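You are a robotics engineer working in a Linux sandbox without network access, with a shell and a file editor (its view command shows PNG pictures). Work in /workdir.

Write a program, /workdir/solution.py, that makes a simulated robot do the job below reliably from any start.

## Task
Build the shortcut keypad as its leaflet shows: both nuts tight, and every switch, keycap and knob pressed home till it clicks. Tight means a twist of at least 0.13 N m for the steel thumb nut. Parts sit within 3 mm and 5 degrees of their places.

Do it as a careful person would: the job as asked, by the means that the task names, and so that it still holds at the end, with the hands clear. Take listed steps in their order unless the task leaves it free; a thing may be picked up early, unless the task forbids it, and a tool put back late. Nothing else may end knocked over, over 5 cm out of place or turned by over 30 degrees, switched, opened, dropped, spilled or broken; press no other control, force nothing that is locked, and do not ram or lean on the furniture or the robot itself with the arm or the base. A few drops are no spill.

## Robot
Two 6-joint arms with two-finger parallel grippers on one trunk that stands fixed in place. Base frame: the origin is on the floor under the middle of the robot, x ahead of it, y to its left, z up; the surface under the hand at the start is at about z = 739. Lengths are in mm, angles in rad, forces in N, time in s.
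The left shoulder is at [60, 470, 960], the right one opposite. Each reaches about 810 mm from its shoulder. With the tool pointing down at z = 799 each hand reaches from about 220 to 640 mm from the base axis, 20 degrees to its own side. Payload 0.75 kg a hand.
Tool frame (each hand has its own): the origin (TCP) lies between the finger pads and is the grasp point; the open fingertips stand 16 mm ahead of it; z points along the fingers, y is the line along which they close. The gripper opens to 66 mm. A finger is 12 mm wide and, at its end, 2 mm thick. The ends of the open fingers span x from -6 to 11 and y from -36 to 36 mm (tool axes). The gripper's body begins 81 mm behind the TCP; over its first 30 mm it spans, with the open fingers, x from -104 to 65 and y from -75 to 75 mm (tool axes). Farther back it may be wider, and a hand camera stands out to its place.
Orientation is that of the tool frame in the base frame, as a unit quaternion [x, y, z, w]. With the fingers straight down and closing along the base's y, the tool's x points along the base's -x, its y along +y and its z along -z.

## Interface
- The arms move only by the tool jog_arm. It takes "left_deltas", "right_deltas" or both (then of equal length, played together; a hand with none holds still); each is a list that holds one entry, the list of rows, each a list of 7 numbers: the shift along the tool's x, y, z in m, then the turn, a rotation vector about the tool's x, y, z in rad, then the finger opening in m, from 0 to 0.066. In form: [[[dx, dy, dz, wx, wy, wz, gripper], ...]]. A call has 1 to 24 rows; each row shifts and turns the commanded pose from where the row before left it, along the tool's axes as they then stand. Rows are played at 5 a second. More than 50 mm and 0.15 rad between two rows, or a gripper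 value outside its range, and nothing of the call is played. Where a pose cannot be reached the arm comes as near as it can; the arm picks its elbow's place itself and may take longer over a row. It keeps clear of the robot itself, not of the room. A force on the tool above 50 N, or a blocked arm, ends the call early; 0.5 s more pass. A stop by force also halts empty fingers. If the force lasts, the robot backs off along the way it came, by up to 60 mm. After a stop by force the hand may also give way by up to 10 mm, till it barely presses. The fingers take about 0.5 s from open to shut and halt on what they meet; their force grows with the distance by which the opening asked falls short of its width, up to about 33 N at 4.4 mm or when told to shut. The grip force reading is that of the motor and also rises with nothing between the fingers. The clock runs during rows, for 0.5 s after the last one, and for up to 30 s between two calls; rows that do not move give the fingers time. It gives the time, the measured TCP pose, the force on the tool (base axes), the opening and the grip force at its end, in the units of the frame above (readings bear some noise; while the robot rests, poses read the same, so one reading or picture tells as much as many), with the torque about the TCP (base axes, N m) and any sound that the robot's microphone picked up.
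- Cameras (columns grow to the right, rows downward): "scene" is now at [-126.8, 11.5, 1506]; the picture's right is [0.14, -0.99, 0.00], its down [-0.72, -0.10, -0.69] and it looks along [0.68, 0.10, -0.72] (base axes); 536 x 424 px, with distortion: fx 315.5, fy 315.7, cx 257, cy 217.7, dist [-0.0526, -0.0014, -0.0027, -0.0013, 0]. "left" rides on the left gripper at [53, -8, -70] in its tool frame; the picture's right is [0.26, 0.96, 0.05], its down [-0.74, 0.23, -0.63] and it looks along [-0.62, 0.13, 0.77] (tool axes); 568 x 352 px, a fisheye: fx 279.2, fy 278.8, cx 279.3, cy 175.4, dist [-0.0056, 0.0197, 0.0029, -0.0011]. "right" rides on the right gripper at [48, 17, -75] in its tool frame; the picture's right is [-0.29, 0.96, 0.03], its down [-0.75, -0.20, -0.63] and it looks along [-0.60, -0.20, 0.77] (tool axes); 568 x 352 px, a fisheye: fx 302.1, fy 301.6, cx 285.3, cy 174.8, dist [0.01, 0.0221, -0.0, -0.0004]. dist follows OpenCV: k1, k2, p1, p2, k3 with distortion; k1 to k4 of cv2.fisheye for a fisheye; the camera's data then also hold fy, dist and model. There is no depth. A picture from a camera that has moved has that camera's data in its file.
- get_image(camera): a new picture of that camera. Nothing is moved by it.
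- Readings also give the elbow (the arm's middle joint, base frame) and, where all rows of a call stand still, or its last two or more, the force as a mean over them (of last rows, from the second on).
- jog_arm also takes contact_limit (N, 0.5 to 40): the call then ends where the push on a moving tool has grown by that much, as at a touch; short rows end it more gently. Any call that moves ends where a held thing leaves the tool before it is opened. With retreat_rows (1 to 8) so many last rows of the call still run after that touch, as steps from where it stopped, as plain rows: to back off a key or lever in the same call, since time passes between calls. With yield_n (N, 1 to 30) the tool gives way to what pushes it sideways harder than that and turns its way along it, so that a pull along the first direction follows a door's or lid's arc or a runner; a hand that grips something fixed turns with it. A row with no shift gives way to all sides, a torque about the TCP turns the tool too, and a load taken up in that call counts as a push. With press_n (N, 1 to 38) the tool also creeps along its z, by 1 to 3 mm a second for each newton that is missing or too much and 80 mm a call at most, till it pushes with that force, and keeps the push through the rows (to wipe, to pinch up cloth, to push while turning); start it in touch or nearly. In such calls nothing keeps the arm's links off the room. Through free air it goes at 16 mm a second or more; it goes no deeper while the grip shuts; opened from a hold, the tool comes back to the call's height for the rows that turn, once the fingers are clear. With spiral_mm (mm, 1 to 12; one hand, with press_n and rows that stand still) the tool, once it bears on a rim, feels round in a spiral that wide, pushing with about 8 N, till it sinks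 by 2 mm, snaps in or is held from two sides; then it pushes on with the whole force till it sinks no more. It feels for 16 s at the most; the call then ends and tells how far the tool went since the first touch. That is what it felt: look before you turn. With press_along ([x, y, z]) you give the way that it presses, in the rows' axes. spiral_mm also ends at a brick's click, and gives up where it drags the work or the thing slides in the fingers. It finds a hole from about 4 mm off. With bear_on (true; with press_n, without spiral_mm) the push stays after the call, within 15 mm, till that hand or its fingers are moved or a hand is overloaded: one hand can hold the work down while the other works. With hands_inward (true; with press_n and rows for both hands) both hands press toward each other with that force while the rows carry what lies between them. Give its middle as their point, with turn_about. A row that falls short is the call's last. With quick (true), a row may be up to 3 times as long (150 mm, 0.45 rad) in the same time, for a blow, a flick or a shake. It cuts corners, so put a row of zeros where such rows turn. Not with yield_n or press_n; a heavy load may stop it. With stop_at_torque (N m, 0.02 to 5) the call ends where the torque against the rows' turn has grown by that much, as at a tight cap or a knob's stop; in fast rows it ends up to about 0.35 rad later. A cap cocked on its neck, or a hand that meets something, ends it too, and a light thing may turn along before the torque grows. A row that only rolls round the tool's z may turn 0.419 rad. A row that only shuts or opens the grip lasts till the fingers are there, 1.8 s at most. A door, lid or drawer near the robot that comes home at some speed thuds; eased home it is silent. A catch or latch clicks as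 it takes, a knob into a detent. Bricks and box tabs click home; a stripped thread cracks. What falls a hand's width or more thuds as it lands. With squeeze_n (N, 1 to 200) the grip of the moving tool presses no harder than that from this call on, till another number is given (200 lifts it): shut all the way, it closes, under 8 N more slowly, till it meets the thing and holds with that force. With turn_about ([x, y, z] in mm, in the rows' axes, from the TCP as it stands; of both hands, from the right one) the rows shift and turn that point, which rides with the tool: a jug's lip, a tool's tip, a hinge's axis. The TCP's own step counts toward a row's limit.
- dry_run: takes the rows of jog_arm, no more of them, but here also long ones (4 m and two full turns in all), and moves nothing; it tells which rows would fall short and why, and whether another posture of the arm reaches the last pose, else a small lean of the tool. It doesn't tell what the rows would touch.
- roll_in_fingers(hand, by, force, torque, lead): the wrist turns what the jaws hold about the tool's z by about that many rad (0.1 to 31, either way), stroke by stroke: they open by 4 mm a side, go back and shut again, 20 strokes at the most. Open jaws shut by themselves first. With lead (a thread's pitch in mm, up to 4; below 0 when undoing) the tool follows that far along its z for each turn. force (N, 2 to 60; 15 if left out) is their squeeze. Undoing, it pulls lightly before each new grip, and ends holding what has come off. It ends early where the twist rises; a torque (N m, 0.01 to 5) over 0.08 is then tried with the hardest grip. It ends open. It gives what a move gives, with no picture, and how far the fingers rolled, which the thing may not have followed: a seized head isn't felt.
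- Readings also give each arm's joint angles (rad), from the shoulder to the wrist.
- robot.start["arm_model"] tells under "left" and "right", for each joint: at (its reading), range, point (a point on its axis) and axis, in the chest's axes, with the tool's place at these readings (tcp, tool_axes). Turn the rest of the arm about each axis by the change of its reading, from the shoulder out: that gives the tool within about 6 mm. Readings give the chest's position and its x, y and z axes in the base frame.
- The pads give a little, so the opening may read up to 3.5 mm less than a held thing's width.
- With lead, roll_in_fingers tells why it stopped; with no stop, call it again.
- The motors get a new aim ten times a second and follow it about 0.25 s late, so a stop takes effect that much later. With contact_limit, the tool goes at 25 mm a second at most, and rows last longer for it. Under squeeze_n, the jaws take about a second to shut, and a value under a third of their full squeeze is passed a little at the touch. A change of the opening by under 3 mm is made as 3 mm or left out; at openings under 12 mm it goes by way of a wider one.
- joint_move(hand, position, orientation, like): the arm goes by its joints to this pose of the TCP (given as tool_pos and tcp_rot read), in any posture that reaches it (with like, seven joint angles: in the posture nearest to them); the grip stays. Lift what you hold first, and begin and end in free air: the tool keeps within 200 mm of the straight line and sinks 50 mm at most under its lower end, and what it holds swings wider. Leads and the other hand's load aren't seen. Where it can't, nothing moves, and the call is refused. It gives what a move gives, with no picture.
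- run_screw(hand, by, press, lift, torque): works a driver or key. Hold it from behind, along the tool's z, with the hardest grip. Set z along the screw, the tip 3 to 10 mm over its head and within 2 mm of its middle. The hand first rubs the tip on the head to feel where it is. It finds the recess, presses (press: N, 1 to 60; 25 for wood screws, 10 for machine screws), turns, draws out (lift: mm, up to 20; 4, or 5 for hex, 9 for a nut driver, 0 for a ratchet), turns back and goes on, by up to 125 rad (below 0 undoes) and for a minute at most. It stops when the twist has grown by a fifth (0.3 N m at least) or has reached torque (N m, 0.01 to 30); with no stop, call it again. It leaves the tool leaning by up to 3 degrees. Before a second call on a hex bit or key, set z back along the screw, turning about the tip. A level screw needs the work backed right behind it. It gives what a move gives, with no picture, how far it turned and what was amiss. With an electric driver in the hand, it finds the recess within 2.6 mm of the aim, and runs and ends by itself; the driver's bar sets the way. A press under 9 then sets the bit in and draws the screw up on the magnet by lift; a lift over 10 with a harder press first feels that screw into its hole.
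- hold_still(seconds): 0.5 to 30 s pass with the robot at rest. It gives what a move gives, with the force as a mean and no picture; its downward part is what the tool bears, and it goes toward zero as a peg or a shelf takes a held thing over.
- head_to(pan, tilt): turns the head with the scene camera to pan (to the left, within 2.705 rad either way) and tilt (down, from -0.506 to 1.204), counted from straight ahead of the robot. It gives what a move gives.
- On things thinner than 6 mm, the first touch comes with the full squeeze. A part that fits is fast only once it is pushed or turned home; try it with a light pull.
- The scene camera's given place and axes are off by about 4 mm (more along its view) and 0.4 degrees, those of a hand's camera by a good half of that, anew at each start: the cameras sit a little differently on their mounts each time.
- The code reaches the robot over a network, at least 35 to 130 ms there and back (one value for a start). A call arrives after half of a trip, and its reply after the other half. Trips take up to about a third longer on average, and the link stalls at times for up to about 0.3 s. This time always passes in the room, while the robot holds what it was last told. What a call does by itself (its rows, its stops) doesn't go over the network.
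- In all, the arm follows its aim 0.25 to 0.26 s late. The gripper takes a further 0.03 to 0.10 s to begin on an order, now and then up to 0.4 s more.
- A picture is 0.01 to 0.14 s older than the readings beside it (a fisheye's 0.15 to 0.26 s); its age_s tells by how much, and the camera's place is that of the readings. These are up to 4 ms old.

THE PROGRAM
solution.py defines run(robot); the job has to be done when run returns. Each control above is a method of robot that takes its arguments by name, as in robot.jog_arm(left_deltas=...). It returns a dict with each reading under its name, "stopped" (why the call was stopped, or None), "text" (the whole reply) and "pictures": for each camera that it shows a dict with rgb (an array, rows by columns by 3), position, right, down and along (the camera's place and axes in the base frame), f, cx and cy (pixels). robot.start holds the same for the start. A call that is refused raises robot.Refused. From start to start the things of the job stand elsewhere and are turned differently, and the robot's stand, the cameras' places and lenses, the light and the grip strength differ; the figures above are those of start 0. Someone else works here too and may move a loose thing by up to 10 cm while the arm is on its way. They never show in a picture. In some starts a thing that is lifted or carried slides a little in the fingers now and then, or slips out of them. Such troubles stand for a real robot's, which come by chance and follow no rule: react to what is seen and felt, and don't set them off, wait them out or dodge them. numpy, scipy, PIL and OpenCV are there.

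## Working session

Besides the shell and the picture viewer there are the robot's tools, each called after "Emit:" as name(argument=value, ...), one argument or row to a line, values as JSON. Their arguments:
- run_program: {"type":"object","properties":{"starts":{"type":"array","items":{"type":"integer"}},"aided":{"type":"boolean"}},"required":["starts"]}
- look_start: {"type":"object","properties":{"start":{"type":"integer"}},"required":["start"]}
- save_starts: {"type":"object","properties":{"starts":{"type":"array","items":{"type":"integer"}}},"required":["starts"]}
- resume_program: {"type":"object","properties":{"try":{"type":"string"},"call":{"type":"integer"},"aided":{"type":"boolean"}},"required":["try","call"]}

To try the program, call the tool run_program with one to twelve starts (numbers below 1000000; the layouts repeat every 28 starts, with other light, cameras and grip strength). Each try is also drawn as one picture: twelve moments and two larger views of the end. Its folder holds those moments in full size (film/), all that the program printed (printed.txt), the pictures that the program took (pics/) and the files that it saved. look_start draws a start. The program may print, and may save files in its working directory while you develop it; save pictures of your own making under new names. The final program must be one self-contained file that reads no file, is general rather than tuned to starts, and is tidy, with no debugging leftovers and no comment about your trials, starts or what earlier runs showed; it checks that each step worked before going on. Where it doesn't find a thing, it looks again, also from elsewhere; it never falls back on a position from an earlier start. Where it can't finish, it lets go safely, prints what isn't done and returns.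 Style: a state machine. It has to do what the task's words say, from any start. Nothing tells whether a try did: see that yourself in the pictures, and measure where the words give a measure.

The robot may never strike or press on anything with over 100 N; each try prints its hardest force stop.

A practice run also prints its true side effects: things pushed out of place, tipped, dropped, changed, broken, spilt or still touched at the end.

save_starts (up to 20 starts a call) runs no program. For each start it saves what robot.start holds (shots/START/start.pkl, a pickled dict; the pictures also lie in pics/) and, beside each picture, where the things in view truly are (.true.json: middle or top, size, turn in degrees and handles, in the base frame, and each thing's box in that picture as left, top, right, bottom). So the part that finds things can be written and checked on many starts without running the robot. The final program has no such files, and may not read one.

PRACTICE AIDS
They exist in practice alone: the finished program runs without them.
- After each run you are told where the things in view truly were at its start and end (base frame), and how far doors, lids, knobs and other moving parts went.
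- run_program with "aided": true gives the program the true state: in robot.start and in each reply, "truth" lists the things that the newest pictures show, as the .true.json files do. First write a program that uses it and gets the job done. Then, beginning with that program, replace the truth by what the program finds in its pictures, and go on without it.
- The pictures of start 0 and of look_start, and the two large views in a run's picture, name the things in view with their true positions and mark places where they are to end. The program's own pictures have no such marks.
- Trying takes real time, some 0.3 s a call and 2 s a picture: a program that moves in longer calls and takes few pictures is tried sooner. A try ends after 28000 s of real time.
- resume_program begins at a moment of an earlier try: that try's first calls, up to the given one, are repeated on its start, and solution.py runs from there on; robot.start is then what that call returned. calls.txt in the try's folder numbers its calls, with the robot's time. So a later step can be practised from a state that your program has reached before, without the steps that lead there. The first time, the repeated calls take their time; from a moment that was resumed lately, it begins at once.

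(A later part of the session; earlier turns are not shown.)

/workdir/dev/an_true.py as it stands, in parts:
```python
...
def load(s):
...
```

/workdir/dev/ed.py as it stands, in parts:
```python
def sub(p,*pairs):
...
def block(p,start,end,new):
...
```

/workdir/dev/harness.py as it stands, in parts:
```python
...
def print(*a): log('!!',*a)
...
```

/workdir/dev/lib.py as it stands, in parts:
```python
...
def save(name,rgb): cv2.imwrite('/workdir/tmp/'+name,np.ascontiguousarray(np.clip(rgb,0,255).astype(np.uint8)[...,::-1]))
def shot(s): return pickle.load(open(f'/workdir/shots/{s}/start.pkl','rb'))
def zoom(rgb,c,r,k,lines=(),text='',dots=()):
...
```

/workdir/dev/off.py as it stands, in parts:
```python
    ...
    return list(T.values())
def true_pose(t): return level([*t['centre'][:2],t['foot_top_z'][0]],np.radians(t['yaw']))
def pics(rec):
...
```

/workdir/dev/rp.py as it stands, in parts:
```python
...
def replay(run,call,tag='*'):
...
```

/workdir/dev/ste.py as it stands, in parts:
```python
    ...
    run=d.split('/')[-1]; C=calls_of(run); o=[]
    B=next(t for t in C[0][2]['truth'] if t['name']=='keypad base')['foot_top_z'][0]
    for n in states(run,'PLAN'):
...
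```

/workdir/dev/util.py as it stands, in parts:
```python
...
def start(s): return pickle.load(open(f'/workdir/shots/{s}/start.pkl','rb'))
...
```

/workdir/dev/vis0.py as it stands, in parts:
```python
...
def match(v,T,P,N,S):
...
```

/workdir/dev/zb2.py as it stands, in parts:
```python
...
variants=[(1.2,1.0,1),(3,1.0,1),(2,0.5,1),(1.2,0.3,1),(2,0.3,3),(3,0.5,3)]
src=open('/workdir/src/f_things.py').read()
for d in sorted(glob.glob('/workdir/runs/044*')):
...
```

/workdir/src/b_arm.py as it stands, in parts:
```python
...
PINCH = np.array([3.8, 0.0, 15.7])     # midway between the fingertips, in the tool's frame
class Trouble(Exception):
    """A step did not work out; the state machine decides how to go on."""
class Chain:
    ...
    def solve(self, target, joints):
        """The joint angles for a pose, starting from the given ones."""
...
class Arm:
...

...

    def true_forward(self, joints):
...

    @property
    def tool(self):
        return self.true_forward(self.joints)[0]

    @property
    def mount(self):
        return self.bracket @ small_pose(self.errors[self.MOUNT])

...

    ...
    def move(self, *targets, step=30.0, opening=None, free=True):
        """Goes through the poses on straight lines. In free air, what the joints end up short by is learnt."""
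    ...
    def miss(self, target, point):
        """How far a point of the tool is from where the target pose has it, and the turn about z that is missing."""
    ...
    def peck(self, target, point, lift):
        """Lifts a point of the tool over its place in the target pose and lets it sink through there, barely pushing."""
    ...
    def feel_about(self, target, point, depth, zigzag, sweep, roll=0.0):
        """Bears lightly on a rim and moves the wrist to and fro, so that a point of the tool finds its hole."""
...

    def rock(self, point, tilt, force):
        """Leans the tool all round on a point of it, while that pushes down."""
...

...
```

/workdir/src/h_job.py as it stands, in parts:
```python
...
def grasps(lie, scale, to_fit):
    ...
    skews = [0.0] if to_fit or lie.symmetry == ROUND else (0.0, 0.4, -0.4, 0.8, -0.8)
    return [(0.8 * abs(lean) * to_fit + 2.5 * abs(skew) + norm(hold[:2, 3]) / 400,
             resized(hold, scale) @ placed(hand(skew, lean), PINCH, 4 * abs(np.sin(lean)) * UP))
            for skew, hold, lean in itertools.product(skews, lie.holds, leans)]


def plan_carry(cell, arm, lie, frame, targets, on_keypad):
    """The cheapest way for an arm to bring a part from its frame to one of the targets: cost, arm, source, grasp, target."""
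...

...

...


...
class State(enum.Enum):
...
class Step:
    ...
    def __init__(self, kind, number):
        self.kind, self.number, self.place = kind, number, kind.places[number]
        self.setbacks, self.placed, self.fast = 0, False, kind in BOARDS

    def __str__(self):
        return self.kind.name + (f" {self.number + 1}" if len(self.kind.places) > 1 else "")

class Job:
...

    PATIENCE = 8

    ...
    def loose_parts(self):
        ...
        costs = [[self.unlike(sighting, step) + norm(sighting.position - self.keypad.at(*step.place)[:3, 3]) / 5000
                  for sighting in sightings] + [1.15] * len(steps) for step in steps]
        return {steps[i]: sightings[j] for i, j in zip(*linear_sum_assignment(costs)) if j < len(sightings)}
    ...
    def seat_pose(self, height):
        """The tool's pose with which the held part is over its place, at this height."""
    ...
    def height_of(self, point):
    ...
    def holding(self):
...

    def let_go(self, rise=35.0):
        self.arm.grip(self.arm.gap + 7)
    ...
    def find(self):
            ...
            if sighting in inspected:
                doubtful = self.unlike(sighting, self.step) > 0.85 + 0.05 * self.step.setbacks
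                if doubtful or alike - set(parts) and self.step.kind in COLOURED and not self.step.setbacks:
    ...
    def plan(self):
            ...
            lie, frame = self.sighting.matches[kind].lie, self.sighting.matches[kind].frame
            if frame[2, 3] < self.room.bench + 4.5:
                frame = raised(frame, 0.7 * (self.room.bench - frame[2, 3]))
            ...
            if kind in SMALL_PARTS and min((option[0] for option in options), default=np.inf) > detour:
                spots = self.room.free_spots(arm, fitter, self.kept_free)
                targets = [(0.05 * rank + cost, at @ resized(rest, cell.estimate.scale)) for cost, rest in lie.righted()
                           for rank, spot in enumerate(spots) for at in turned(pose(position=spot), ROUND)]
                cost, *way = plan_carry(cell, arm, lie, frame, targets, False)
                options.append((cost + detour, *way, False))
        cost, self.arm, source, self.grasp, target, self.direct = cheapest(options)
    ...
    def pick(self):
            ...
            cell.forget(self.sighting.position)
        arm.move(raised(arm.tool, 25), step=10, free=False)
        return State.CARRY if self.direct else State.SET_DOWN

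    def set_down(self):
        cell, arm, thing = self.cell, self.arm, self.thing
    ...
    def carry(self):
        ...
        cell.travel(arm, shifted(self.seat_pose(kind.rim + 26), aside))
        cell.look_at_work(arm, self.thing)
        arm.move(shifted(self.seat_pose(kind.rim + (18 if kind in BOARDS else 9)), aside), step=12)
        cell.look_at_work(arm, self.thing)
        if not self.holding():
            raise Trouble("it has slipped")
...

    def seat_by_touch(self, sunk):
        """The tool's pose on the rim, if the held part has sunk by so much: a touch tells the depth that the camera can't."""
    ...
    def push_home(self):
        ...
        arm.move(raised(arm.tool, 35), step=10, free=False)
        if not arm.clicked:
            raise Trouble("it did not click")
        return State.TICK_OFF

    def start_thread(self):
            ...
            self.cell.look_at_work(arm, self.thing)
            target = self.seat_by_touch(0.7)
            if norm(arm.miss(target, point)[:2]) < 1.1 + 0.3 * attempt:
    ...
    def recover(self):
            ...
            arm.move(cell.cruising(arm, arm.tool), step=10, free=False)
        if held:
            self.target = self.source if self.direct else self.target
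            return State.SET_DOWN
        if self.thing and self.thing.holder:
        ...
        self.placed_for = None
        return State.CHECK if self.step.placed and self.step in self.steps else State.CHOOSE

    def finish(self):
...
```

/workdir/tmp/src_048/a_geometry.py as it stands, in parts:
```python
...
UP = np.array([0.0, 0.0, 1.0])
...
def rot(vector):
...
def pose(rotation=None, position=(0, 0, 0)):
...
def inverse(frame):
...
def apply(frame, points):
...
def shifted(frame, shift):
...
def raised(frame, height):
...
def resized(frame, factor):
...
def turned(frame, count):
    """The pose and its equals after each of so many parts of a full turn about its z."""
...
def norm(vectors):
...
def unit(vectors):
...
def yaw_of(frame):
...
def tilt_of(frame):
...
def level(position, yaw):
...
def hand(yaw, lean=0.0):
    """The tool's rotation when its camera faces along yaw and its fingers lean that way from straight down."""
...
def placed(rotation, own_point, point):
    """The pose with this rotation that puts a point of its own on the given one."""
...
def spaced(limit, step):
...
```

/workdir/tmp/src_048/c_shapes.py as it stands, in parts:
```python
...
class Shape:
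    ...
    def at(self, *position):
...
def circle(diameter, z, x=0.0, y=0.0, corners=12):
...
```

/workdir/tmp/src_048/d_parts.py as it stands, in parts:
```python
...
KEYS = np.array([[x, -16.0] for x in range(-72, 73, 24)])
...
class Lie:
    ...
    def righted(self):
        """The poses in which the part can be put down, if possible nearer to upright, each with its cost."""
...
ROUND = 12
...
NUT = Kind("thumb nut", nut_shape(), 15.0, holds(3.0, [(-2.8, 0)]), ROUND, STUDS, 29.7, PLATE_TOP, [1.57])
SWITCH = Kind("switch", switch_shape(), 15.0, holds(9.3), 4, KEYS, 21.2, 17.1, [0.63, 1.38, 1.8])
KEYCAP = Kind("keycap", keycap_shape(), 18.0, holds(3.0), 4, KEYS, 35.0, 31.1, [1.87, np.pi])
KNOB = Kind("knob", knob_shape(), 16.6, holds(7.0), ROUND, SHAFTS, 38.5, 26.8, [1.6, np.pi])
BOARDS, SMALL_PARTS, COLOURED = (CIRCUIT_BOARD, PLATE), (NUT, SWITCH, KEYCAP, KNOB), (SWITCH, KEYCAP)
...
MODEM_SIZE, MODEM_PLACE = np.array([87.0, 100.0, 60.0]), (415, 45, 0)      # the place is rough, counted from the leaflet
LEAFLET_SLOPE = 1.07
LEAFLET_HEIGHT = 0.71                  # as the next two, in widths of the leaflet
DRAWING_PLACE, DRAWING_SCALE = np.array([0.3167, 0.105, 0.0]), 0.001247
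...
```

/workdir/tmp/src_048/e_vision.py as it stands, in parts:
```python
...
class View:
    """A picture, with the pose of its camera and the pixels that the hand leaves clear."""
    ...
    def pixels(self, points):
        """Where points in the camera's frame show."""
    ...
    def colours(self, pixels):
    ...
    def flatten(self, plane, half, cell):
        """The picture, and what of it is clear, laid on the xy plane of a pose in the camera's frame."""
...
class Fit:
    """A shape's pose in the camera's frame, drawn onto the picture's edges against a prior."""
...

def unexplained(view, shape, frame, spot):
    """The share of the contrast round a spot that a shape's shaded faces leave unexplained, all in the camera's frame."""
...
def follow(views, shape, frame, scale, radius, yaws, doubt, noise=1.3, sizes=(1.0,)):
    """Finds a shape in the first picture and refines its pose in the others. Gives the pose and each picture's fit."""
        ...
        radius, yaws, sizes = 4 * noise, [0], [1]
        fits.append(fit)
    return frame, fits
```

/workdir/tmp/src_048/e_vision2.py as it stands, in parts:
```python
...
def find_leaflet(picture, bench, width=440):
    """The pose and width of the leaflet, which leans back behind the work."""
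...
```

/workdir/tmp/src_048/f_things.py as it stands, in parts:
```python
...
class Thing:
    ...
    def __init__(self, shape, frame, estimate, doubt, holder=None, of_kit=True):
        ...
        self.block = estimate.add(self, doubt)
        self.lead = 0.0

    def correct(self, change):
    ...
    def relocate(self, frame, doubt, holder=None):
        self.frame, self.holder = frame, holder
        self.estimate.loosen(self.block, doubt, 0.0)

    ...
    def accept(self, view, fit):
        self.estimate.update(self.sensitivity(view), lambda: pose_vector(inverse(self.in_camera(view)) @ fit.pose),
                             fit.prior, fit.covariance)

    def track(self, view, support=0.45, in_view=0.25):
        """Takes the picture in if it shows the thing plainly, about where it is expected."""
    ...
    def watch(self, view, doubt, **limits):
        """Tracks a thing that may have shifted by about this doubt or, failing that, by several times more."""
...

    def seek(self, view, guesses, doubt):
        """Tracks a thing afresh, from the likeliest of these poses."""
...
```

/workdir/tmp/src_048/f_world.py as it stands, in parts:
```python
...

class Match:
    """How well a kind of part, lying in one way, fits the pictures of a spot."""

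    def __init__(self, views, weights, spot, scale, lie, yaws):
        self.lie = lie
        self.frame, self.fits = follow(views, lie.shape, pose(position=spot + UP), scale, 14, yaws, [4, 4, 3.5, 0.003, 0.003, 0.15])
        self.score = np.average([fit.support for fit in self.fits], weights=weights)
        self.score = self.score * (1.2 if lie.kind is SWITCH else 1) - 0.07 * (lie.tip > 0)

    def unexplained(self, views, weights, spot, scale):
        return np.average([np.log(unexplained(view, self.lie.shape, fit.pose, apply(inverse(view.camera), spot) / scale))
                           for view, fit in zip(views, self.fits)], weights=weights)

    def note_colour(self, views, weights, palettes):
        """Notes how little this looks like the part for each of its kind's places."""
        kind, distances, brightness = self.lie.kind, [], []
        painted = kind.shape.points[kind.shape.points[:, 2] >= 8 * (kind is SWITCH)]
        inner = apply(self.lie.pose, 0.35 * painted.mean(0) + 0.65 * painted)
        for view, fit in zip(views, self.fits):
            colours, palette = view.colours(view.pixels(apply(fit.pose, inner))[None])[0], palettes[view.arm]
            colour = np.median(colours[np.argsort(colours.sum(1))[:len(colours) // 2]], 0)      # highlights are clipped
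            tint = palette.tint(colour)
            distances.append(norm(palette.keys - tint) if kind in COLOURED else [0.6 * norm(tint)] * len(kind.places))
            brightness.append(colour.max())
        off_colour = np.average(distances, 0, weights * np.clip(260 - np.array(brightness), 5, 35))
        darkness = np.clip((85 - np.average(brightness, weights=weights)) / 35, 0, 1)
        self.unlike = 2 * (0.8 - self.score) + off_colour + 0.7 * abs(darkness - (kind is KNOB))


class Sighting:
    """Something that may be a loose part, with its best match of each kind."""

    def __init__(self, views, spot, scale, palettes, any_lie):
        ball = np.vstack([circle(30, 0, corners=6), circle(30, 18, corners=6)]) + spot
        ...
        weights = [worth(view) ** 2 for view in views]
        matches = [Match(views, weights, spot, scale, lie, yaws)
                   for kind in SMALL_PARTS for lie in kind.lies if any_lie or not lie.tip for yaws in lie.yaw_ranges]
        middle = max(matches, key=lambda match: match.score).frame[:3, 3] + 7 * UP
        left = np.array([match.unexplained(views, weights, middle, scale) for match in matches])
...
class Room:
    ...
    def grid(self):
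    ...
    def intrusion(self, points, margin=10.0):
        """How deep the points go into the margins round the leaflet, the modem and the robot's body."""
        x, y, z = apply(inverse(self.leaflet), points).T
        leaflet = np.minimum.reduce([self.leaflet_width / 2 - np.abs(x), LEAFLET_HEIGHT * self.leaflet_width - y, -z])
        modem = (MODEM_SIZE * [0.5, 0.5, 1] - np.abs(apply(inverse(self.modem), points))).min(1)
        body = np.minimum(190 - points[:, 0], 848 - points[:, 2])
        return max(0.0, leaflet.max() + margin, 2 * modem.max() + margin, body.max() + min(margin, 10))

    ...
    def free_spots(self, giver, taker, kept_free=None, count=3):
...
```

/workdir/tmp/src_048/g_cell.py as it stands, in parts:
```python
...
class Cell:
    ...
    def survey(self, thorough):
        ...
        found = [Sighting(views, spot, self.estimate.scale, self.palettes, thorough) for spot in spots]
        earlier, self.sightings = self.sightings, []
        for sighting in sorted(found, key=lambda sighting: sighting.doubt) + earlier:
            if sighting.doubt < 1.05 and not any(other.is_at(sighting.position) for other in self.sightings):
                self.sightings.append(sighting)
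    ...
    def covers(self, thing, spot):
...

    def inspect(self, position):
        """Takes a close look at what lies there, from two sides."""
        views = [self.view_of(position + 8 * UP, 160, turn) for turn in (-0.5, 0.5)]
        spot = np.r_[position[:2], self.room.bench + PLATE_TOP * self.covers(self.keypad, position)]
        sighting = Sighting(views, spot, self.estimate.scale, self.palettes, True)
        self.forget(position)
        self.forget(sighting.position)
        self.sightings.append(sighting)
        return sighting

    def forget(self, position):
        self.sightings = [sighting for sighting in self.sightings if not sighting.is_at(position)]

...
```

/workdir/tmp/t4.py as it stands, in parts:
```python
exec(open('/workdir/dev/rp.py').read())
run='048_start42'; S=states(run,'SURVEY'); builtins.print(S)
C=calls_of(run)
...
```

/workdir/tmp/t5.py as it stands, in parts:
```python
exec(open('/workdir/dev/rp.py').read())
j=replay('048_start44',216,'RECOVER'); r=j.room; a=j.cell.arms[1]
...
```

View /workdir/tmp/m.png

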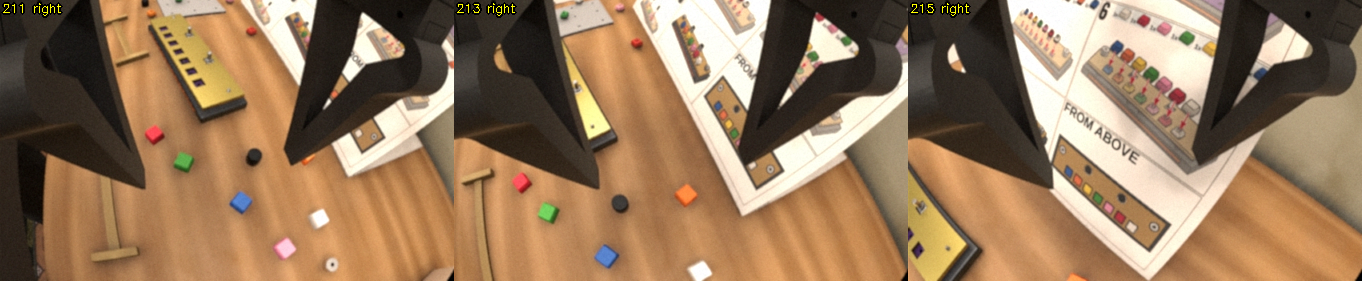

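```bash
cd /workdir && ls runs/048_start44 runs/048_start44/film | head -30; python3 - <<'E'
import cv2,glob,numpy as np
f=sorted(glob.glob('/workdir/runs/048_start44/film/*'))
a=cv2.imread(f[1]); b=cv2.imread(sorted(glob.glob('/workdir/runs/048_start44/pics/*scene*.png'))[-1]); print(a.shape,b.shape)
h=480; cv2.imwrite('/workdir/tmp/m.png',np.hstack([cv2.resize(i,(i.shape[1]*h//i.shape[0],h),interpolation=cv2.INTER_CUBIC) for i in (a,b[60:330,250:])]))
E
grep -h 'force on the tool' runs/04[0-9]*/out.txt | grep '>>' | cut -c1-90; grep -l 'force on the tool' runs/04[0-9]*/out.txt
```

```text
runs/048_start44:
calls.txt
dbg
film
film.png
out.txt
pics
printed.txt
rec.pkl
solution.py

runs/048_start44/film:
00_0s.png
01_48s.png
02_102s.png
03_178s.png
04_285s.png
05_443s.png
06_614s.png
07_800s.png
08_984s.png
09_1213s.png
10_1491s.png
11_1833s.png
(400, 640, 3) (424, 536, 3)
285 t456    >> stopped in row 5 (right hand): the force on the tool passed its limit at 50
297 t476    >> stopped in row 7 (right hand): the force on the tool passed its limit at 50
331 t595    >> left hand out of reach, approached as far as the arm can: row 4 (row 4: joi
633 t970    >> stopped in row 3 (left hand): the force on the tool passed its limit at 50 
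658 t1002    >> stopped in row 3 (left hand): the force on the tool passed its limit at 52
750 t1129    >> stopped in row 3 (left hand): the force on the tool passed its limit at 51
774 t1159    >> heard: snap | stopped in row 2 (left hand): the force on the tool passed i
795 t1187    >> stopped in row 3 (left hand): the force on the tool passed its limit at 50
1504 t2417    >> stopped in row 3 (right hand): the force on the tool passed its limit at 
1524 t2446    >> heard: snap | stopped in row 3 (right hand): the force on the tool passed
1544 t2476    >> stopped in row 3 (right hand): the force on the tool passed its limit at 
1564 t2505    >> stopped in row 3 (right hand): the force on the tool passed its limit at 
1261 t1911    >> stopped in row 3 (left hand): the force on the tool passed its limit at 5
1284 t1940    >> stopped in row 3 (left hand): the force on the tool passed its limit at 5
1309 t1971    >> stopped in row 3 (left hand): the force on the tool passed its limit at 5
1448 t2324    >> stopped in row 7 (right hand): the force on the tool passed its limit at 
1155 t1750    >> stopped in row 3 (left hand): the force on the tool passed its limit at 5
1423 t2165    >> stopped in row 2 (right hand): the force on the tool passed its limit at 
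1444 t2201    >> stopped in row 3 (right hand): the force on the tool passed its limit at 
1686 t2565    >> heard: snap | stopped in row 3 (right hand): the force on the tool passed
657 t1144    >> stopped in row 9 (left hand): the force on the tool passed its limit at 50
663 t1152    >> stopped in row 7 (left hand): the force on the tool passed its limit at 51
669 t1159    >> stopped in row 7 (left hand): the force on the tool passed its limit at 51
675 t1167    >> stopped in row 6 (left hand): the force on the tool passed its limit at 50
681 t1175    >> stopped in row 7 (left hand): the force on the tool passed its limit at 50
687 t1183    >> stopped in row 7 (left hand): the force on the tool passed its limit at 50
531 t853    >> stopped in row 4 (right hand): the force on the tool passed its limit at 52
3 t9    >> stopped in row 10 (right hand): the force on the tool passed its limit at 64 N 
20 t26    >> stopped in row 2 (right hand): the force on the tool passed its limit at 61 N
216 t365    >> stopped in row 17 (right hand): the force on the tool passed its limit at 5
runs/041_start31/out.txt
runs/043_start28/out.txt
runs/043_start33/out.txt
runs/043_start34/out.txt
runs/043_start38/out.txt
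runs/044_start28/out.txt
runs/044_start30/out.txt
runs/044_start38/out.txt
runs/044_start40/out.txt
runs/045_start28/out.txt
runs/046_start28/out.txt
runs/048_start44/out.txt
```

View /workdir/tmp/m.png

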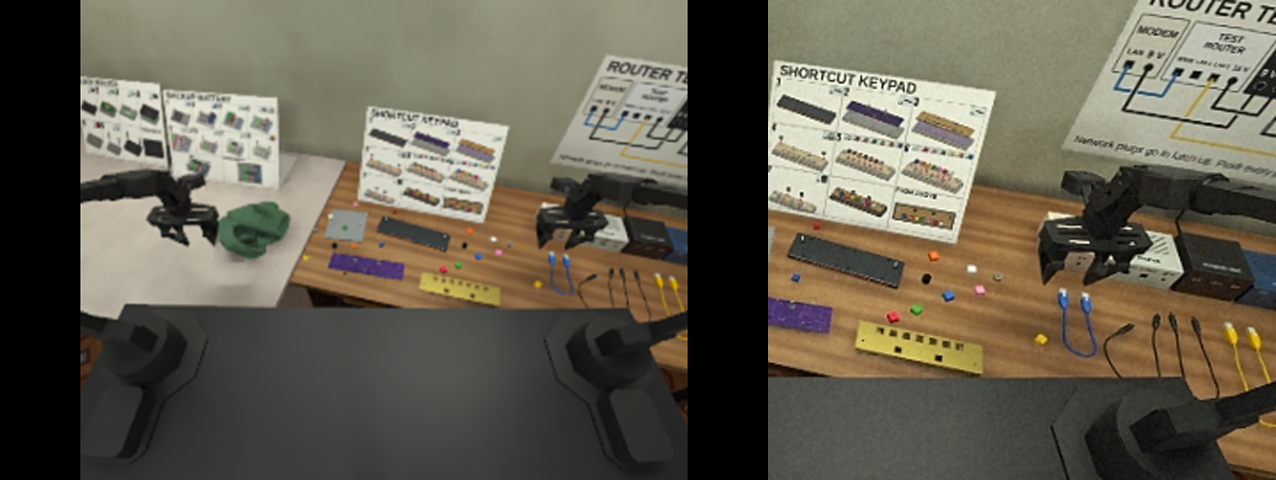

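```bash
cd /workdir && cat dev/off.py; cat > tmp/t6.py <<'E'
exec(open('/workdir/dev/rp.py').read())
import json
ims=[]
for s in range(28):
    st=pickle.load(open(f'/workdir/shots/{s}/start.pkl','rb')); pic=st['pictures']['scene']
    T=json.load(open(glob.glob(f'/workdir/shots/{s}/pics/*scene*.true.json')[0])); T=T if isinstance(T,list) else T['things']
    B=[t for t in T if t['name']=='keypad base'][0]['foot_top_z'][0]
    fr,w=find_leaflet(pic,B); L=level([*fr[:2,3],B],yaw_of(fr)); v=View(pic)
    im,_=v.flatten(inverse(v.camera)@L@pose(position=[0,100,0]),(160,50),4); im=np.ascontiguousarray(im[::-1].clip(0,255).astype(np.uint8))
    im[25,::4]=255,0,0
    cv2.putText(im,str(s),(2,12),0,0.45,(255,255,0)); ims.append(im)
    P=apply(inverse(L),[t['centre'] for t in T]); builtins.print(s,round(w),P[P[:,1].argmax()].round()[:2],end=' ; ')
save('m.png',grid(ims,4))
E
python3 tmp/t6.py
```

```text
# offline helpers: load src, replay a recording
import sys; sys.path.insert(0,'/workdir/dev')
from lib import *
import time
for _f in sorted(glob.glob('/workdir/src/*.py')): exec(compile(open(_f).read(),_f,'exec'))
np.set_printoptions(precision=2,suppress=True,linewidth=220)
class Fake:
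    def __init__(s,start): s.start=start
def truth_of(rec):
    T={}
    for n,kw,r in rec:
        if isinstance(r,dict):
            for t in r.get('truth') or []: T[(t['name'],tuple(t['centre']))]=t
    return list(T.values())
def true_pose(t): return level([*t['centre'][:2],t['foot_top_z'][0]],np.radians(t['yaw']))
def pics(rec):
    gap={}
    for i,(n,kw,r) in enumerate(rec):
        if not isinstance(r,dict): continue
        for s in ('left','right'): gap[s]=r.get(s+'_finger_gap',gap.get(s))
        if 'left_tool_pos' in r: last=r
        if n=='get_image': yield i,kw['camera'],r['pictures'][kw['camera']],last
def overlay(view,shape,rel,k=1.5,box=None,text='',fit=None,size=None):
    P,t=shape.seen_from(inverse(rel)[:3,3]); uv=view.pixels(apply(rel,P))
    if box is None: c,r=(284,176),(284,176)
    else:
        c=(uv.min(0)+uv.max(0))/2; r=(uv.max(0)-uv.min(0)).max()/2*box; k=size/2/r+1e-9
    dots=[(uv,(0,255,255))]
    if fit is not None and fit.support>0:
        u=view.pixels(apply(rel,fit.points)); dots=[(u[fit.hits>0.4],(0,255,0)),(u[fit.hits<=0.4],(255,0,0))]
    return zoom(view.lens['rgb'],c,r,k,text=text,dots=dots)
0 442 [-285.  -13.] ; 1 443 [-256.   -9.] ; 2 434 [-244.  -21.] ; 3 404 [-213.   30.] ; 4 461 [-269.   21.] ; 5 388 [-330.  218.] ; 6 417 [-120.  -43.] ; 7 398 [-293.   17.] ; 8 447 [-265.  -12.] ; 9 454 [-267.   28.] ; 10 383 [-335.   92.] ; 11 432 [-282.   58.] ; 12 444 [350.  44.] ; 13 449 [-123.  -70.] ; 14 418 [-251.  -15.] ; 15 402 [-266.   75.] ; 16 434 [-206.  -40.] ; 17 409 [-263.   75.] ; 18 403 [344.  55.] ; 19 452 [-276.   26.] ; 20 439 [-293.  -12.] ; 21 444 [-303.   19.] ; 22 451 [-249.   87.] ; 23 451 [294.  46.] ; 24 398 [-316.   16.] ; 25 460 [-268.   -2.] ; 26 452 [-267.  -28.] ; 27 414 [-235.   88.] ; 
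```

View /workdir/tmp/m.png

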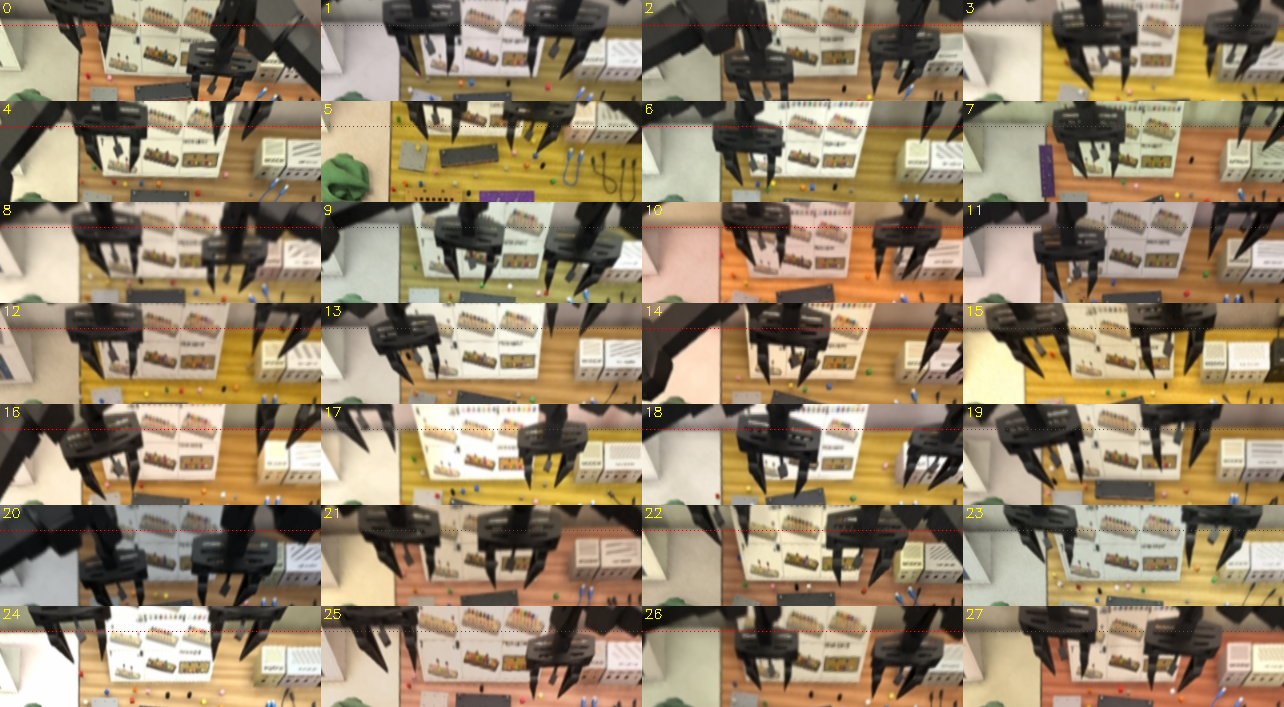

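```bash
cd /workdir && cat > tmp/t7.py <<'E'
exec(open('/workdir/dev/rp.py').read())
j=replay('048_start42',1277,'PLAN'); cell=j.cell; arm=cell.arms[1]; sc=cell.estimate.scale
j.room.cluttered*=0; j.room.known_height*=0
seat=j.keypad.at(*KEYS[5],21)
for lie in (SWITCH.lies[3],SWITCH.lies[1],KEYCAP.lies[1],KNOB.lies[1],NUT.lies[1]):
  builtins.print(lie.kind.name,lie.tip)
  for d in (320,380,440,500,560):
    p=np.r_[arm.chain.shoulder[:2]+d*np.array([np.cos(0.7),np.sin(0.7)]),j.room.bench]; o=[]
    T=[(c,at@resized(rest,sc)) for c,rest in lie.righted()[:-1] for at in turned(pose(position=p),ROUND)]
    for yaw in np.arange(0,6.2,np.pi/6):
        f=level(p,0.7+yaw)
        o.append(plan_carry(cell,arm,lie,f,[(0,a) for a in turned(seat,4)] if lie.stands else T,lie.stands)[0])
    builtins.print(' ',d,np.round(o,1))
E
python3 tmp/t7.py
```

```text
switch 1.8
  320 [0.4 0.4 0.4 0.4 0.4 1.5 9.5 1.4 0.4 0.4 0.4 0.4]
  380 [0.4 0.4 0.4 0.4 0.4 1.4 4.4 1.4 0.4 0.4 0.4 0.4]
  440 [0.4 0.4 0.4 0.4 0.4 0.5 1.9 0.5 0.4 0.4 0.4 0.4]
  500 [0.6 0.5 0.4 0.4 0.4 0.4 1.4 0.4 0.4 0.4 0.4 0.5]
  560 [14.3 10.1  1.7  0.5  0.4  0.4  0.4  0.4  0.4  0.5  1.7 10.1]
switch 0.63
  320 [0.2 0.2 0.2 0.3 0.4 0.6 0.7 0.6 0.2 0.2 0.2 0.2]
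  380 [0.2 0.2 0.2 0.2 0.3 0.5 0.6 0.5 0.2 0.2 0.2 0.2]
  440 [0.2 0.2 0.2 0.2 0.2 0.4 0.5 0.4 0.2 0.2 0.2 0.2]
  500 [0.5 0.4 0.3 0.2 0.2 0.3 0.4 0.3 0.2 0.2 0.3 0.4]
  560 [0.8 0.8 0.8 0.4 0.2 0.2 0.3 0.2 0.2 0.4 0.8 0.8]
keycap 1.87
  320 [ 1.4  1.4  1.4  2.5  4.3 24.8 39.5 15.6  1.4  1.4  1.4  1.4]
  380 [ 1.4  1.4  1.4  1.4  1.4 13.2 33.6  6.   1.4  1.4  1.4  1.4]
  440 [ 1.5  1.4  1.4  1.4  1.4  2.5 28.   2.5  1.4  1.4  1.4  1.4]
  500 [15.4  6.8  1.6  1.4  1.4  1.4 22.6  1.4  1.4  1.4  1.6  6.8]
  560 [ inf 44.6 16.   1.6  1.4  1.4 15.6  1.4  1.4  1.6 16.  40.2]
knob 1.6
  320 [ 0.7  0.7  0.7  1.3  1.3  2.3 11.5  2.3  0.7  0.7  0.7  0.7]
  380 [0.7 0.7 0.7 0.7 0.7 2.3 6.3 2.  0.7 0.7 0.7 0.7]
  440 [1.  0.8 0.7 0.7 0.7 1.3 3.4 1.3 0.7 0.7 0.7 0.8]
  500 [1.4 1.3 1.  0.7 0.7 1.  2.3 1.  0.7 0.7 1.  1.3]
  560 [16.4 12.1  2.5  1.1  0.7  0.7  1.2  0.7  0.7  1.1  2.5 12.1]
thumb nut 1.57
  320 [ 0.7  0.7  0.7  1.2  1.2  2.3 10.8  2.2  0.7  0.7  0.7  0.7]
  380 [0.7 0.7 0.7 0.7 0.7 2.2 5.7 2.  0.7 0.7 0.7 0.7]
  440 [1.  0.8 0.7 0.7 0.7 1.3 3.2 1.3 0.7 0.7 0.7 0.8]
  500 [1.4 1.3 1.  0.7 0.7 0.9 2.2 0.9 0.7 0.7 1.  1.3]
  560 [15.6 11.4  2.5  1.1  0.7  0.7  1.2  0.7  0.7  1.1  2.5 11.4]
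```

```bash
cd /workdir && cp -r src tmp/src_050 && cat dev/ed.py && cat > tmp/e.py <<'E'
exec(open('dev/ed.py').read())
# wall
sub('f_world','''"""How deep the points go into the margins round the leaflet, the modem and the robot's body."""''','''"""How deep the points go into the margins round the leaflet, the wall behind it, the modem and the robot's body."""''',
'''        modem = (MODEM_SIZE''','''        wall = y * np.cos(LEAFLET_SLOPE) - z * np.sin(LEAFLET_SLOPE) - LEAFLET_DEPTH * self.leaflet_width
        modem = (MODEM_SIZE''',
'''leaflet.max() + margin, 2 * modem''','''leaflet.max() + margin, wall.max() + margin, 2 * modem''')
sub('d_parts','''LEAFLET_HEIGHT = 0.71                  # as the next two''','''LEAFLET_HEIGHT, LEAFLET_DEPTH = 0.71, 0.44         # as the next two''')
# matches
block('f_world','class Match:','    def unexplained','''class Match:
    """How well a kind of part, lying in one way, fits the pictures of a spot."""

    def __init__(self, views, weights, guess, scale, lie, yaws, radius=14):
        self.lie = lie
        frame, self.fits = follow(views, lie.shape, guess, scale, radius, yaws, [4, 4, 3.5, 0.003, 0.003, 0.15])
        self.frame = triangulated(frame, views, self.fits, lie.shape.points.mean(0), scale)
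        self.score = np.average([fit.support - self.wrong_end(view, fit) for view, fit in zip(views, self.fits)], weights=weights)
        self.score = self.score * (1.2 if lie.kind is SWITCH else 1) - 0.07 * (lie.tip > 0) - 0.08 * (tilt_of(guess) > 0.01)

    def wrong_end(self, view, fit):
        """A knob's ends differ only by the bore: the cost of seeing it where it should not be, or the other way round."""
        if self.lie.kind is not KNOB:
            return 0.0
        frame = fit.pose @ self.lie.pose
        facing = unit(inverse(frame)[:3, 3] - KNOB.height / 2 * UP)[2]
        bore, face = (view.colours(view.pixels(apply(frame, circle(size, KNOB.height * (facing > 0))))[None]).sum(-1).min()
                      for size in (3, 10))
        return 0.4 * abs(facing) * abs(np.clip(5 * (0.95 - (bore + 1) / (face + 1)), 0, 1) - (facing < 0))

    def leaning(self, views, weights, scale):
        """The best match if the part may also lean on something."""
        best = self
        for step in (0.25, 0.15, 0.08):
            middle = self.lie.shape.points.mean(0) * scale
            guesses = [best.frame @ placed(rot(step * turn[:3, 0]), middle, middle) for turn in turned(pose(), 4)]
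            best = max([best] + [Match(views, weights, guess, scale, self.lie, spaced(0.15, 0.15), 4) for guess in guesses],
                       key=lambda match: match.score)
        return best

''')
sub('f_world','palettes, any_lie):','palettes, any_lie, any_tilt=False):',
'Match(views, weights, spot, scale, lie, yaws)','Match(views, weights, pose(position=spot + UP), scale, lie, yaws)',
'''        middle = max(matches''','''        if any_tilt:
            matches += [match.leaning(views, weights, scale) for match in matches if not match.lie.tip]
        matches = list(dict.fromkeys(matches))
        middle = max(matches''')
sub('e_vision','''        fits.append(fit)
    return frame, fits
''','''        fits.append(fit)
    return frame, fits


def triangulated(frame, views, fits, point, scale):
    """The pose, shifted to where the lines of sight to a point of the shape cross. Its apparent size counts for little."""
    firmness, pull = 1e-9 * np.eye(3), 1e-9 * apply(frame, point * scale)
    for view, fit in zip(views, fits):
        camera = view.camera
        sight = camera[:3, :3] @ apply(fit.pose, point) * scale
        weight = (fit.support ** 2 / norm(sight) * 100) ** 2 * (np.eye(3) - 0.99 * np.outer(unit(sight), unit(sight)))
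        firmness, pull = firmness + weight, pull + weight @ (camera[:3, 3] + sight)
    return placed(frame[:3, :3], point * scale, np.linalg.solve(firmness, pull))
''')
# things
sub('f_things','''        self.lead = 0.0
''','''        self.lead, self.last_seen = 0.0, None
''','''        self.frame, self.holder = frame, holder
''','''        self.frame, self.holder, self.last_seen = frame, holder, None
''','''                             fit.prior, fit.covariance)
''','''                             fit.prior, fit.covariance)
        self.last_seen = fit.pose, fit.support
''','''    def seek(self''','''    def watch_for_slip(self, view, doubt):
        """A held part is measured anew only if it has plainly moved, as the edges behind it can mislead."""
        seen, support = self.last_seen
        unmoved = Fit(view, self.shape, seen, seen, np.diag(self.MODEL_ERROR ** 2) / 100, (2,)).support
        if unmoved < 0.45 * support:
            self.watch(view, doubt, support=max(0.4, 2 * unmoved), in_view=0.15)

    def seek(self''')
block('g_cell','    def inspect(self','    def forget','''    def inspect(self, position):
        """Takes a close look at what lies there, from above and from two sides."""
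        lowest, highest = (SWITCH.home, KEYCAP.rim) if self.covers(self.keypad, position) else (0, 3)
        spot = np.r_[position[:2], np.clip(position[2], self.room.bench + lowest, self.room.bench + highest)]
        views = [self.view_of(spot + 8 * UP, 160, turn, lean) for turn, lean in ((-1.1, 0.25), (0.0, -0.2), (1.1, 0.25))]
        sighting = Sighting(views, spot, self.estimate.scale, self.palettes, True, True)
        self.forget(position)
        self.forget(sighting.position)
        self.sightings.append(sighting)
        return sighting

''')
sub('g_cell','''        if held:
            held.watch(view, self.SLIP, support=0.4, in_view=0.15)
            view.cover''','''        if held is self.part and held.last_seen:
            held.watch_for_slip(view, self.SLIP)
        elif held:
            held.watch(view, self.SLIP, support=0.4, in_view=0.15)
        if held:
            view.cover''',
'''        earlier, self.sightings = self.sightings, []
        for sighting in sorted(found, key=lambda sighting: sighting.doubt) + earlier:
            if sighting.doubt < 1.05 and''','''        earlier, self.sightings = [sighting for sighting in self.sightings if sighting.doubt < 1.05], []
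        for sighting in sorted(found + earlier, key=lambda sighting: sighting.doubt + 0.7 * (sighting in earlier)):
            if sighting.doubt < 1.6 and''')
# job
sub('h_job','''    return [(0.8 * abs(lean) * to_fit + 2.5 * abs(skew) + norm(hold[:2, 3]) / 400,
             resized(hold, scale) @ placed(hand(skew, lean), PINCH, 4 * abs(np.sin(lean)) * UP))
            for skew, hold, lean in itertools.product(skews, lie.holds, leans)]
''','''    tapered = lie.stands and lie.kind in COLOURED       # then leaning fingers touch it with their lower corners
    for skew, hold, lean in itertools.product(skews, lie.holds, leans):
        corner = np.clip(10 * lean, -3.5, 3.5) * tapered
        yield (0.8 * abs(lean) * to_fit + 2.5 * abs(skew) + norm(hold[:2, 3]) / 400,
               resized(hold, scale) @ placed(hand(skew, lean), PINCH + [corner, 0, 0], (4 - abs(corner)) * abs(np.sin(lean)) * UP))
''','''    def __str__(self):''','''    @property
    def tolerance(self):
        """How unlike its part a thing may look and still be tried; it grows while nothing better is found."""
        return 0.85 + 0.11 * self.setbacks

    def __str__(self):''','[1.15] * len(steps)','[step.tolerance + 0.3] * len(steps)',
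'> 0.85 + 0.05 * self.step.setbacks','> self.step.tolerance','PATIENCE = 8','PATIENCE = 10',
'self.room.bench + 4.5:','self.room.bench + 3:',
'''                spots = self.room.free_spots(arm, fitter, self.kept_free)
                targets = [(0.05 * rank + cost, at @ resized(rest, cell.estimate.scale)) for cost, rest in lie.righted()
                           for rank, spot in enumerate(spots) for at in turned(pose(position=spot), ROUND)]
                cost, *way = plan_carry(cell, arm, lie, frame, targets, False)
''','''                targets = resting_places(lie, cell.estimate.scale, self.room.free_spots(arm, fitter, self.kept_free), fitter)
                cost, *way = plan_carry(cell, arm, lie, frame, list(targets), False)
''','''def plan_carry(''','''def resting_places(lie, scale, spots, taker):
    """The poses in which a part can be put down, each with its cost. A tipped one is best taken again from its side."""
    for (cost, rest), (rank, spot) in itertools.product(lie.righted(), enumerate(spots)):
        for at in turned(pose(position=spot), ROUND):
            target = at @ resized(rest, scale)
            yield cost + 0.05 * rank + 0.7 * abs(target[:2, 2] @ unit(spot - taker.chain.shoulder)[:2]), target


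def plan_carry(''',
'''        arm.move(raised(arm.tool, 25), step=10, free=False)
        return State.CARRY''','''        arm.move(raised(arm.tool, 25), step=10, free=False)
        if kind in SMALL_PARTS:
            cell.look_at_work(arm, thing, False)
        return State.CARRY''',
'''        cell.look_at_work(arm, self.thing)
        if not self.holding():
            raise Trouble("it has slipped")
        return State.THREAD''','''        self.look_at_seat()
        return State.THREAD''',
'''    def let_go(self''','''    def look_at_seat(self):
        if not self.holding():
            raise Trouble("it has slipped")
        self.cell.look_at_work(self.arm, self.thing)

    def let_go(self''')
block('h_job','    def seat_by_touch','    def rock(self','''    def seat_by_touch(self, touch):
        """The tool's pose on the rim, where the held part seemed to be at this height: that tells the depth that the camera can't."""
        arm, rim = self.arm, self.step.kind.rim
        sight = unit(arm.tool[:3, :3] @ (self.thing.frame[:3, 3] - arm.mount[:3, 3]))
        return shifted(self.seat_pose(touch), np.clip(rim - touch, -3, 3) * sight * [0.8, 0.8, 0])

    def seat(self):
        """Touches down beside the seat, then feels for it until the part sinks deeper than there."""
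        arm, kind = self.arm, self.step.kind
        point, arm.clicked = self.thing.frame[:3, 3], False
        highest = kind.rim + (1.5 if kind is SWITCH else 6)       # any higher, a switch stands on its peg

        def height(joints):
            return min(self.height_of(apply(arm.true_forward(joints)[0], point)), highest)

        for beside in ([0, 3.2, 0], [0, -3.6, 0], [3.6, 0, 0]):
            arm.peck(shifted(self.seat_pose(kind.rim), self.keypad.pose[:3, :3] @ beside), point, 5 if kind is SWITCH else 3)
            on_rim, bias = arm.joints, np.zeros(3)
            for attempt in range(5):
                self.look_at_seat()
                on_rim = max(on_rim, arm.joints, key=height)
                target, sunk = self.seat_by_touch(height(on_rim)), height(on_rim) - height(arm.joints)
                if arm.clicked or sunk > 1.15 and norm(arm.miss(target, point)[:2]) < 2:
                    self.step.placed = True
                    return State.ROCK if kind is SWITCH and sunk < 2.8 and not arm.clicked else State.PRESS
                arm.peck(shifted(target, bias), point, 3)
                bias[:2] = np.clip(bias[:2] + 0.6 * arm.miss(target, point)[:2], -3, 3)
                if height(on_rim) - height(arm.joints) < 1.8 and self.holding():
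                    arm.feel_about(target, point, 3, 0.010, 0.008 * (-1) ** attempt)
            arm.move(raised(arm.tool, 10), step=5, free=False)
        raise Trouble("it does not sink into its seat")

''')
sub('h_job','target = self.seat_by_touch(0.7)','target = self.seat_by_touch(self.height_of(self.thing.pose[:3, 3]) + 0.7)',
'''        if not arm.clicked:
            raise Trouble("it did not click")''','''        if not arm.clicked:
            self.step.pushes += 1
            self.step.placed = self.step.pushes % 2 == 1       # after every second push in vain it is taken out again
            raise Trouble("it did not click")''',
'self.setbacks, self.placed, self.fast = 0, False, kind in BOARDS','self.setbacks, self.pushes, self.placed, self.fast = 0, 0, False, kind in BOARDS',
'''        return State.CHECK if self.step.placed and self.step in self.steps else State.CHOOSE
''','''        if self.step.placed:
            return State.CHECK if self.step in self.steps else State.CHOOSE
        if self.sighting and self.sighting not in cell.sightings:
            self.sighting = None
            cell.inspect(self.thing.pose[:3, 3])
        return State.CHOOSE
''')
E
python3 tmp/e.py && cat dev/smoke.py dev/svt.py
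```

```text
def sub(p,*pairs):
    import glob
    p=glob.glob('/workdir/src/'+p+'*')[0] if '/' not in p else p
    s=open(p).read()
    for a,b in zip(pairs[::2],pairs[1::2]):
        assert a in s,(p,a); s=s.replace(a,b)
    open(p,'w').write(s)
def block(p,start,end,new):
    import glob
    p=glob.glob('/workdir/src/'+p+'*')[0]
    s=open(p).read(); a=s.index(start); b=s.index(end,a+1); open(p,'w').write(s[:a]+new+s[b:])
# runs every saved kind of state once against a loose replay; only crashes matter
exec(open('/workdir/dev/rp.py').read())
def loose(s,name):
    if name.startswith('__'): raise AttributeError(name)
    def f(**kw):
        c=[n for n in s.C if n>s.n and s.C[n][0]==name and s.C[n][1].get('camera')==kw.get('camera')]
        if not c: raise Done()
        nxt=s.C.get(s.n+1)
        if name=='jog_arm' and nxt[0]!=name: n=max(n for n in s.C if n<=s.n and s.C[n][0]==name)
        else: n=s.n=c[0]
        r=s.C[n][2]
        return {**r,'pictures':{k:{**c,'rgb':cv2.imdecode(c['png'],1)} for k,c in r['pictures'].items()}}
    return f
Replay.__getattr__=loose
run=sys.argv[1]
for st in State:
    L=states(run,st.name)
    if st.name=='SURVEY' and len(sys.argv)<3: continue
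    for n in sorted(set(L[:1]+L[len(L)//4:][:1]+L[-1:])):
        j=upgrade(replay(run,n,st.name)); s=st; out=[]
        try:
            for _ in range(3):
                s=getattr(j,s.name.lower())(); out.append(s and s.name)
                if s in (None,State.SURVEY): break
        except (Trouble,Done) as e: out.append(str(e))
        except Exception: out.append(traceback.format_exc())
        builtins.print(st.name,n,j.step,*out)
exec(open('/workdir/dev/cs.py').read())
from multiprocessing import Pool
cv2.setNumThreads(1)
def one(s):
    d=pickle.load(open(f'/workdir/tmp/sv_{s}.pkl','rb')); views=[FV(v) for v in d['views']]; t0=time.time()
    for k,e in d['pal'].items(): p=d['pal'][k]=Palette.__new__(Palette); p.__dict__.update(e)
    F=[]
    for g in sorted((Sighting(views,p,d['scale'],d['pal'],False) for p in d['spots']),key=lambda g:g.doubt):
        if g.doubt<1.05 and all(norm(g.position-o.position)>11 for o in F): F.append(g)
    j=Job.__new__(Job); j.steps=[Step(k,n) for k in SMALL_PARTS for n in range(len(k.places))]; j.cell=Fake(0); j.cell.sightings=F; L=j.loose_parts(); o=[]
    for st,p in L.items():
        t=min(d['truth'],key=lambda t:norm((p.position-t[1])[:2])); ok=norm((p.position-t[1])[:2])<8
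        o+=['%s(%.2f)'%(st,p.unlike(st))]*bool(p.unlike(st)>0.7)
    def crop(p):
        if p is None: return np.zeros((72,72,3),np.uint8)
        v=min((v for v in views if v.shows(v.pixels(apply(inverse(v.camera),circle(20,5)+p.position))[None]).all()),key=lambda v:norm(v.camera[:3,3]-p.position),default=views[0]); c=apply(inverse(v.camera),p.position+6*UP)
        return np.clip(v.flatten(pose(rot(swing_between(UP,unit(c))),c),(36,36),0.5)[0][:72,:72],0,255).astype(np.uint8)
    return np.hstack([crop(L.get(st)) for st in j.steps]+[crop(g) for g in ([g for g in F if g not in L.values()]+[None]*3)[:3]]),'%d %d/%d %s false %s %s %.0fs'%(s,len(L),len(F),' '.join(o),np.sort([g.doubt for g in F if g not in L.values()])[:3],[int(getattr(p.matches[st.kind],'brightness',0)) for st,p in L.items() if st.kind in (NUT,KNOB)],time.time()-t0)
R=Pool(2).map(one,list(map(int,sys.argv[1:])) or range(28,41)); save('m.png',np.vstack([r[0] for r in R])); print('\n'.join(r[1] for r in R))
```

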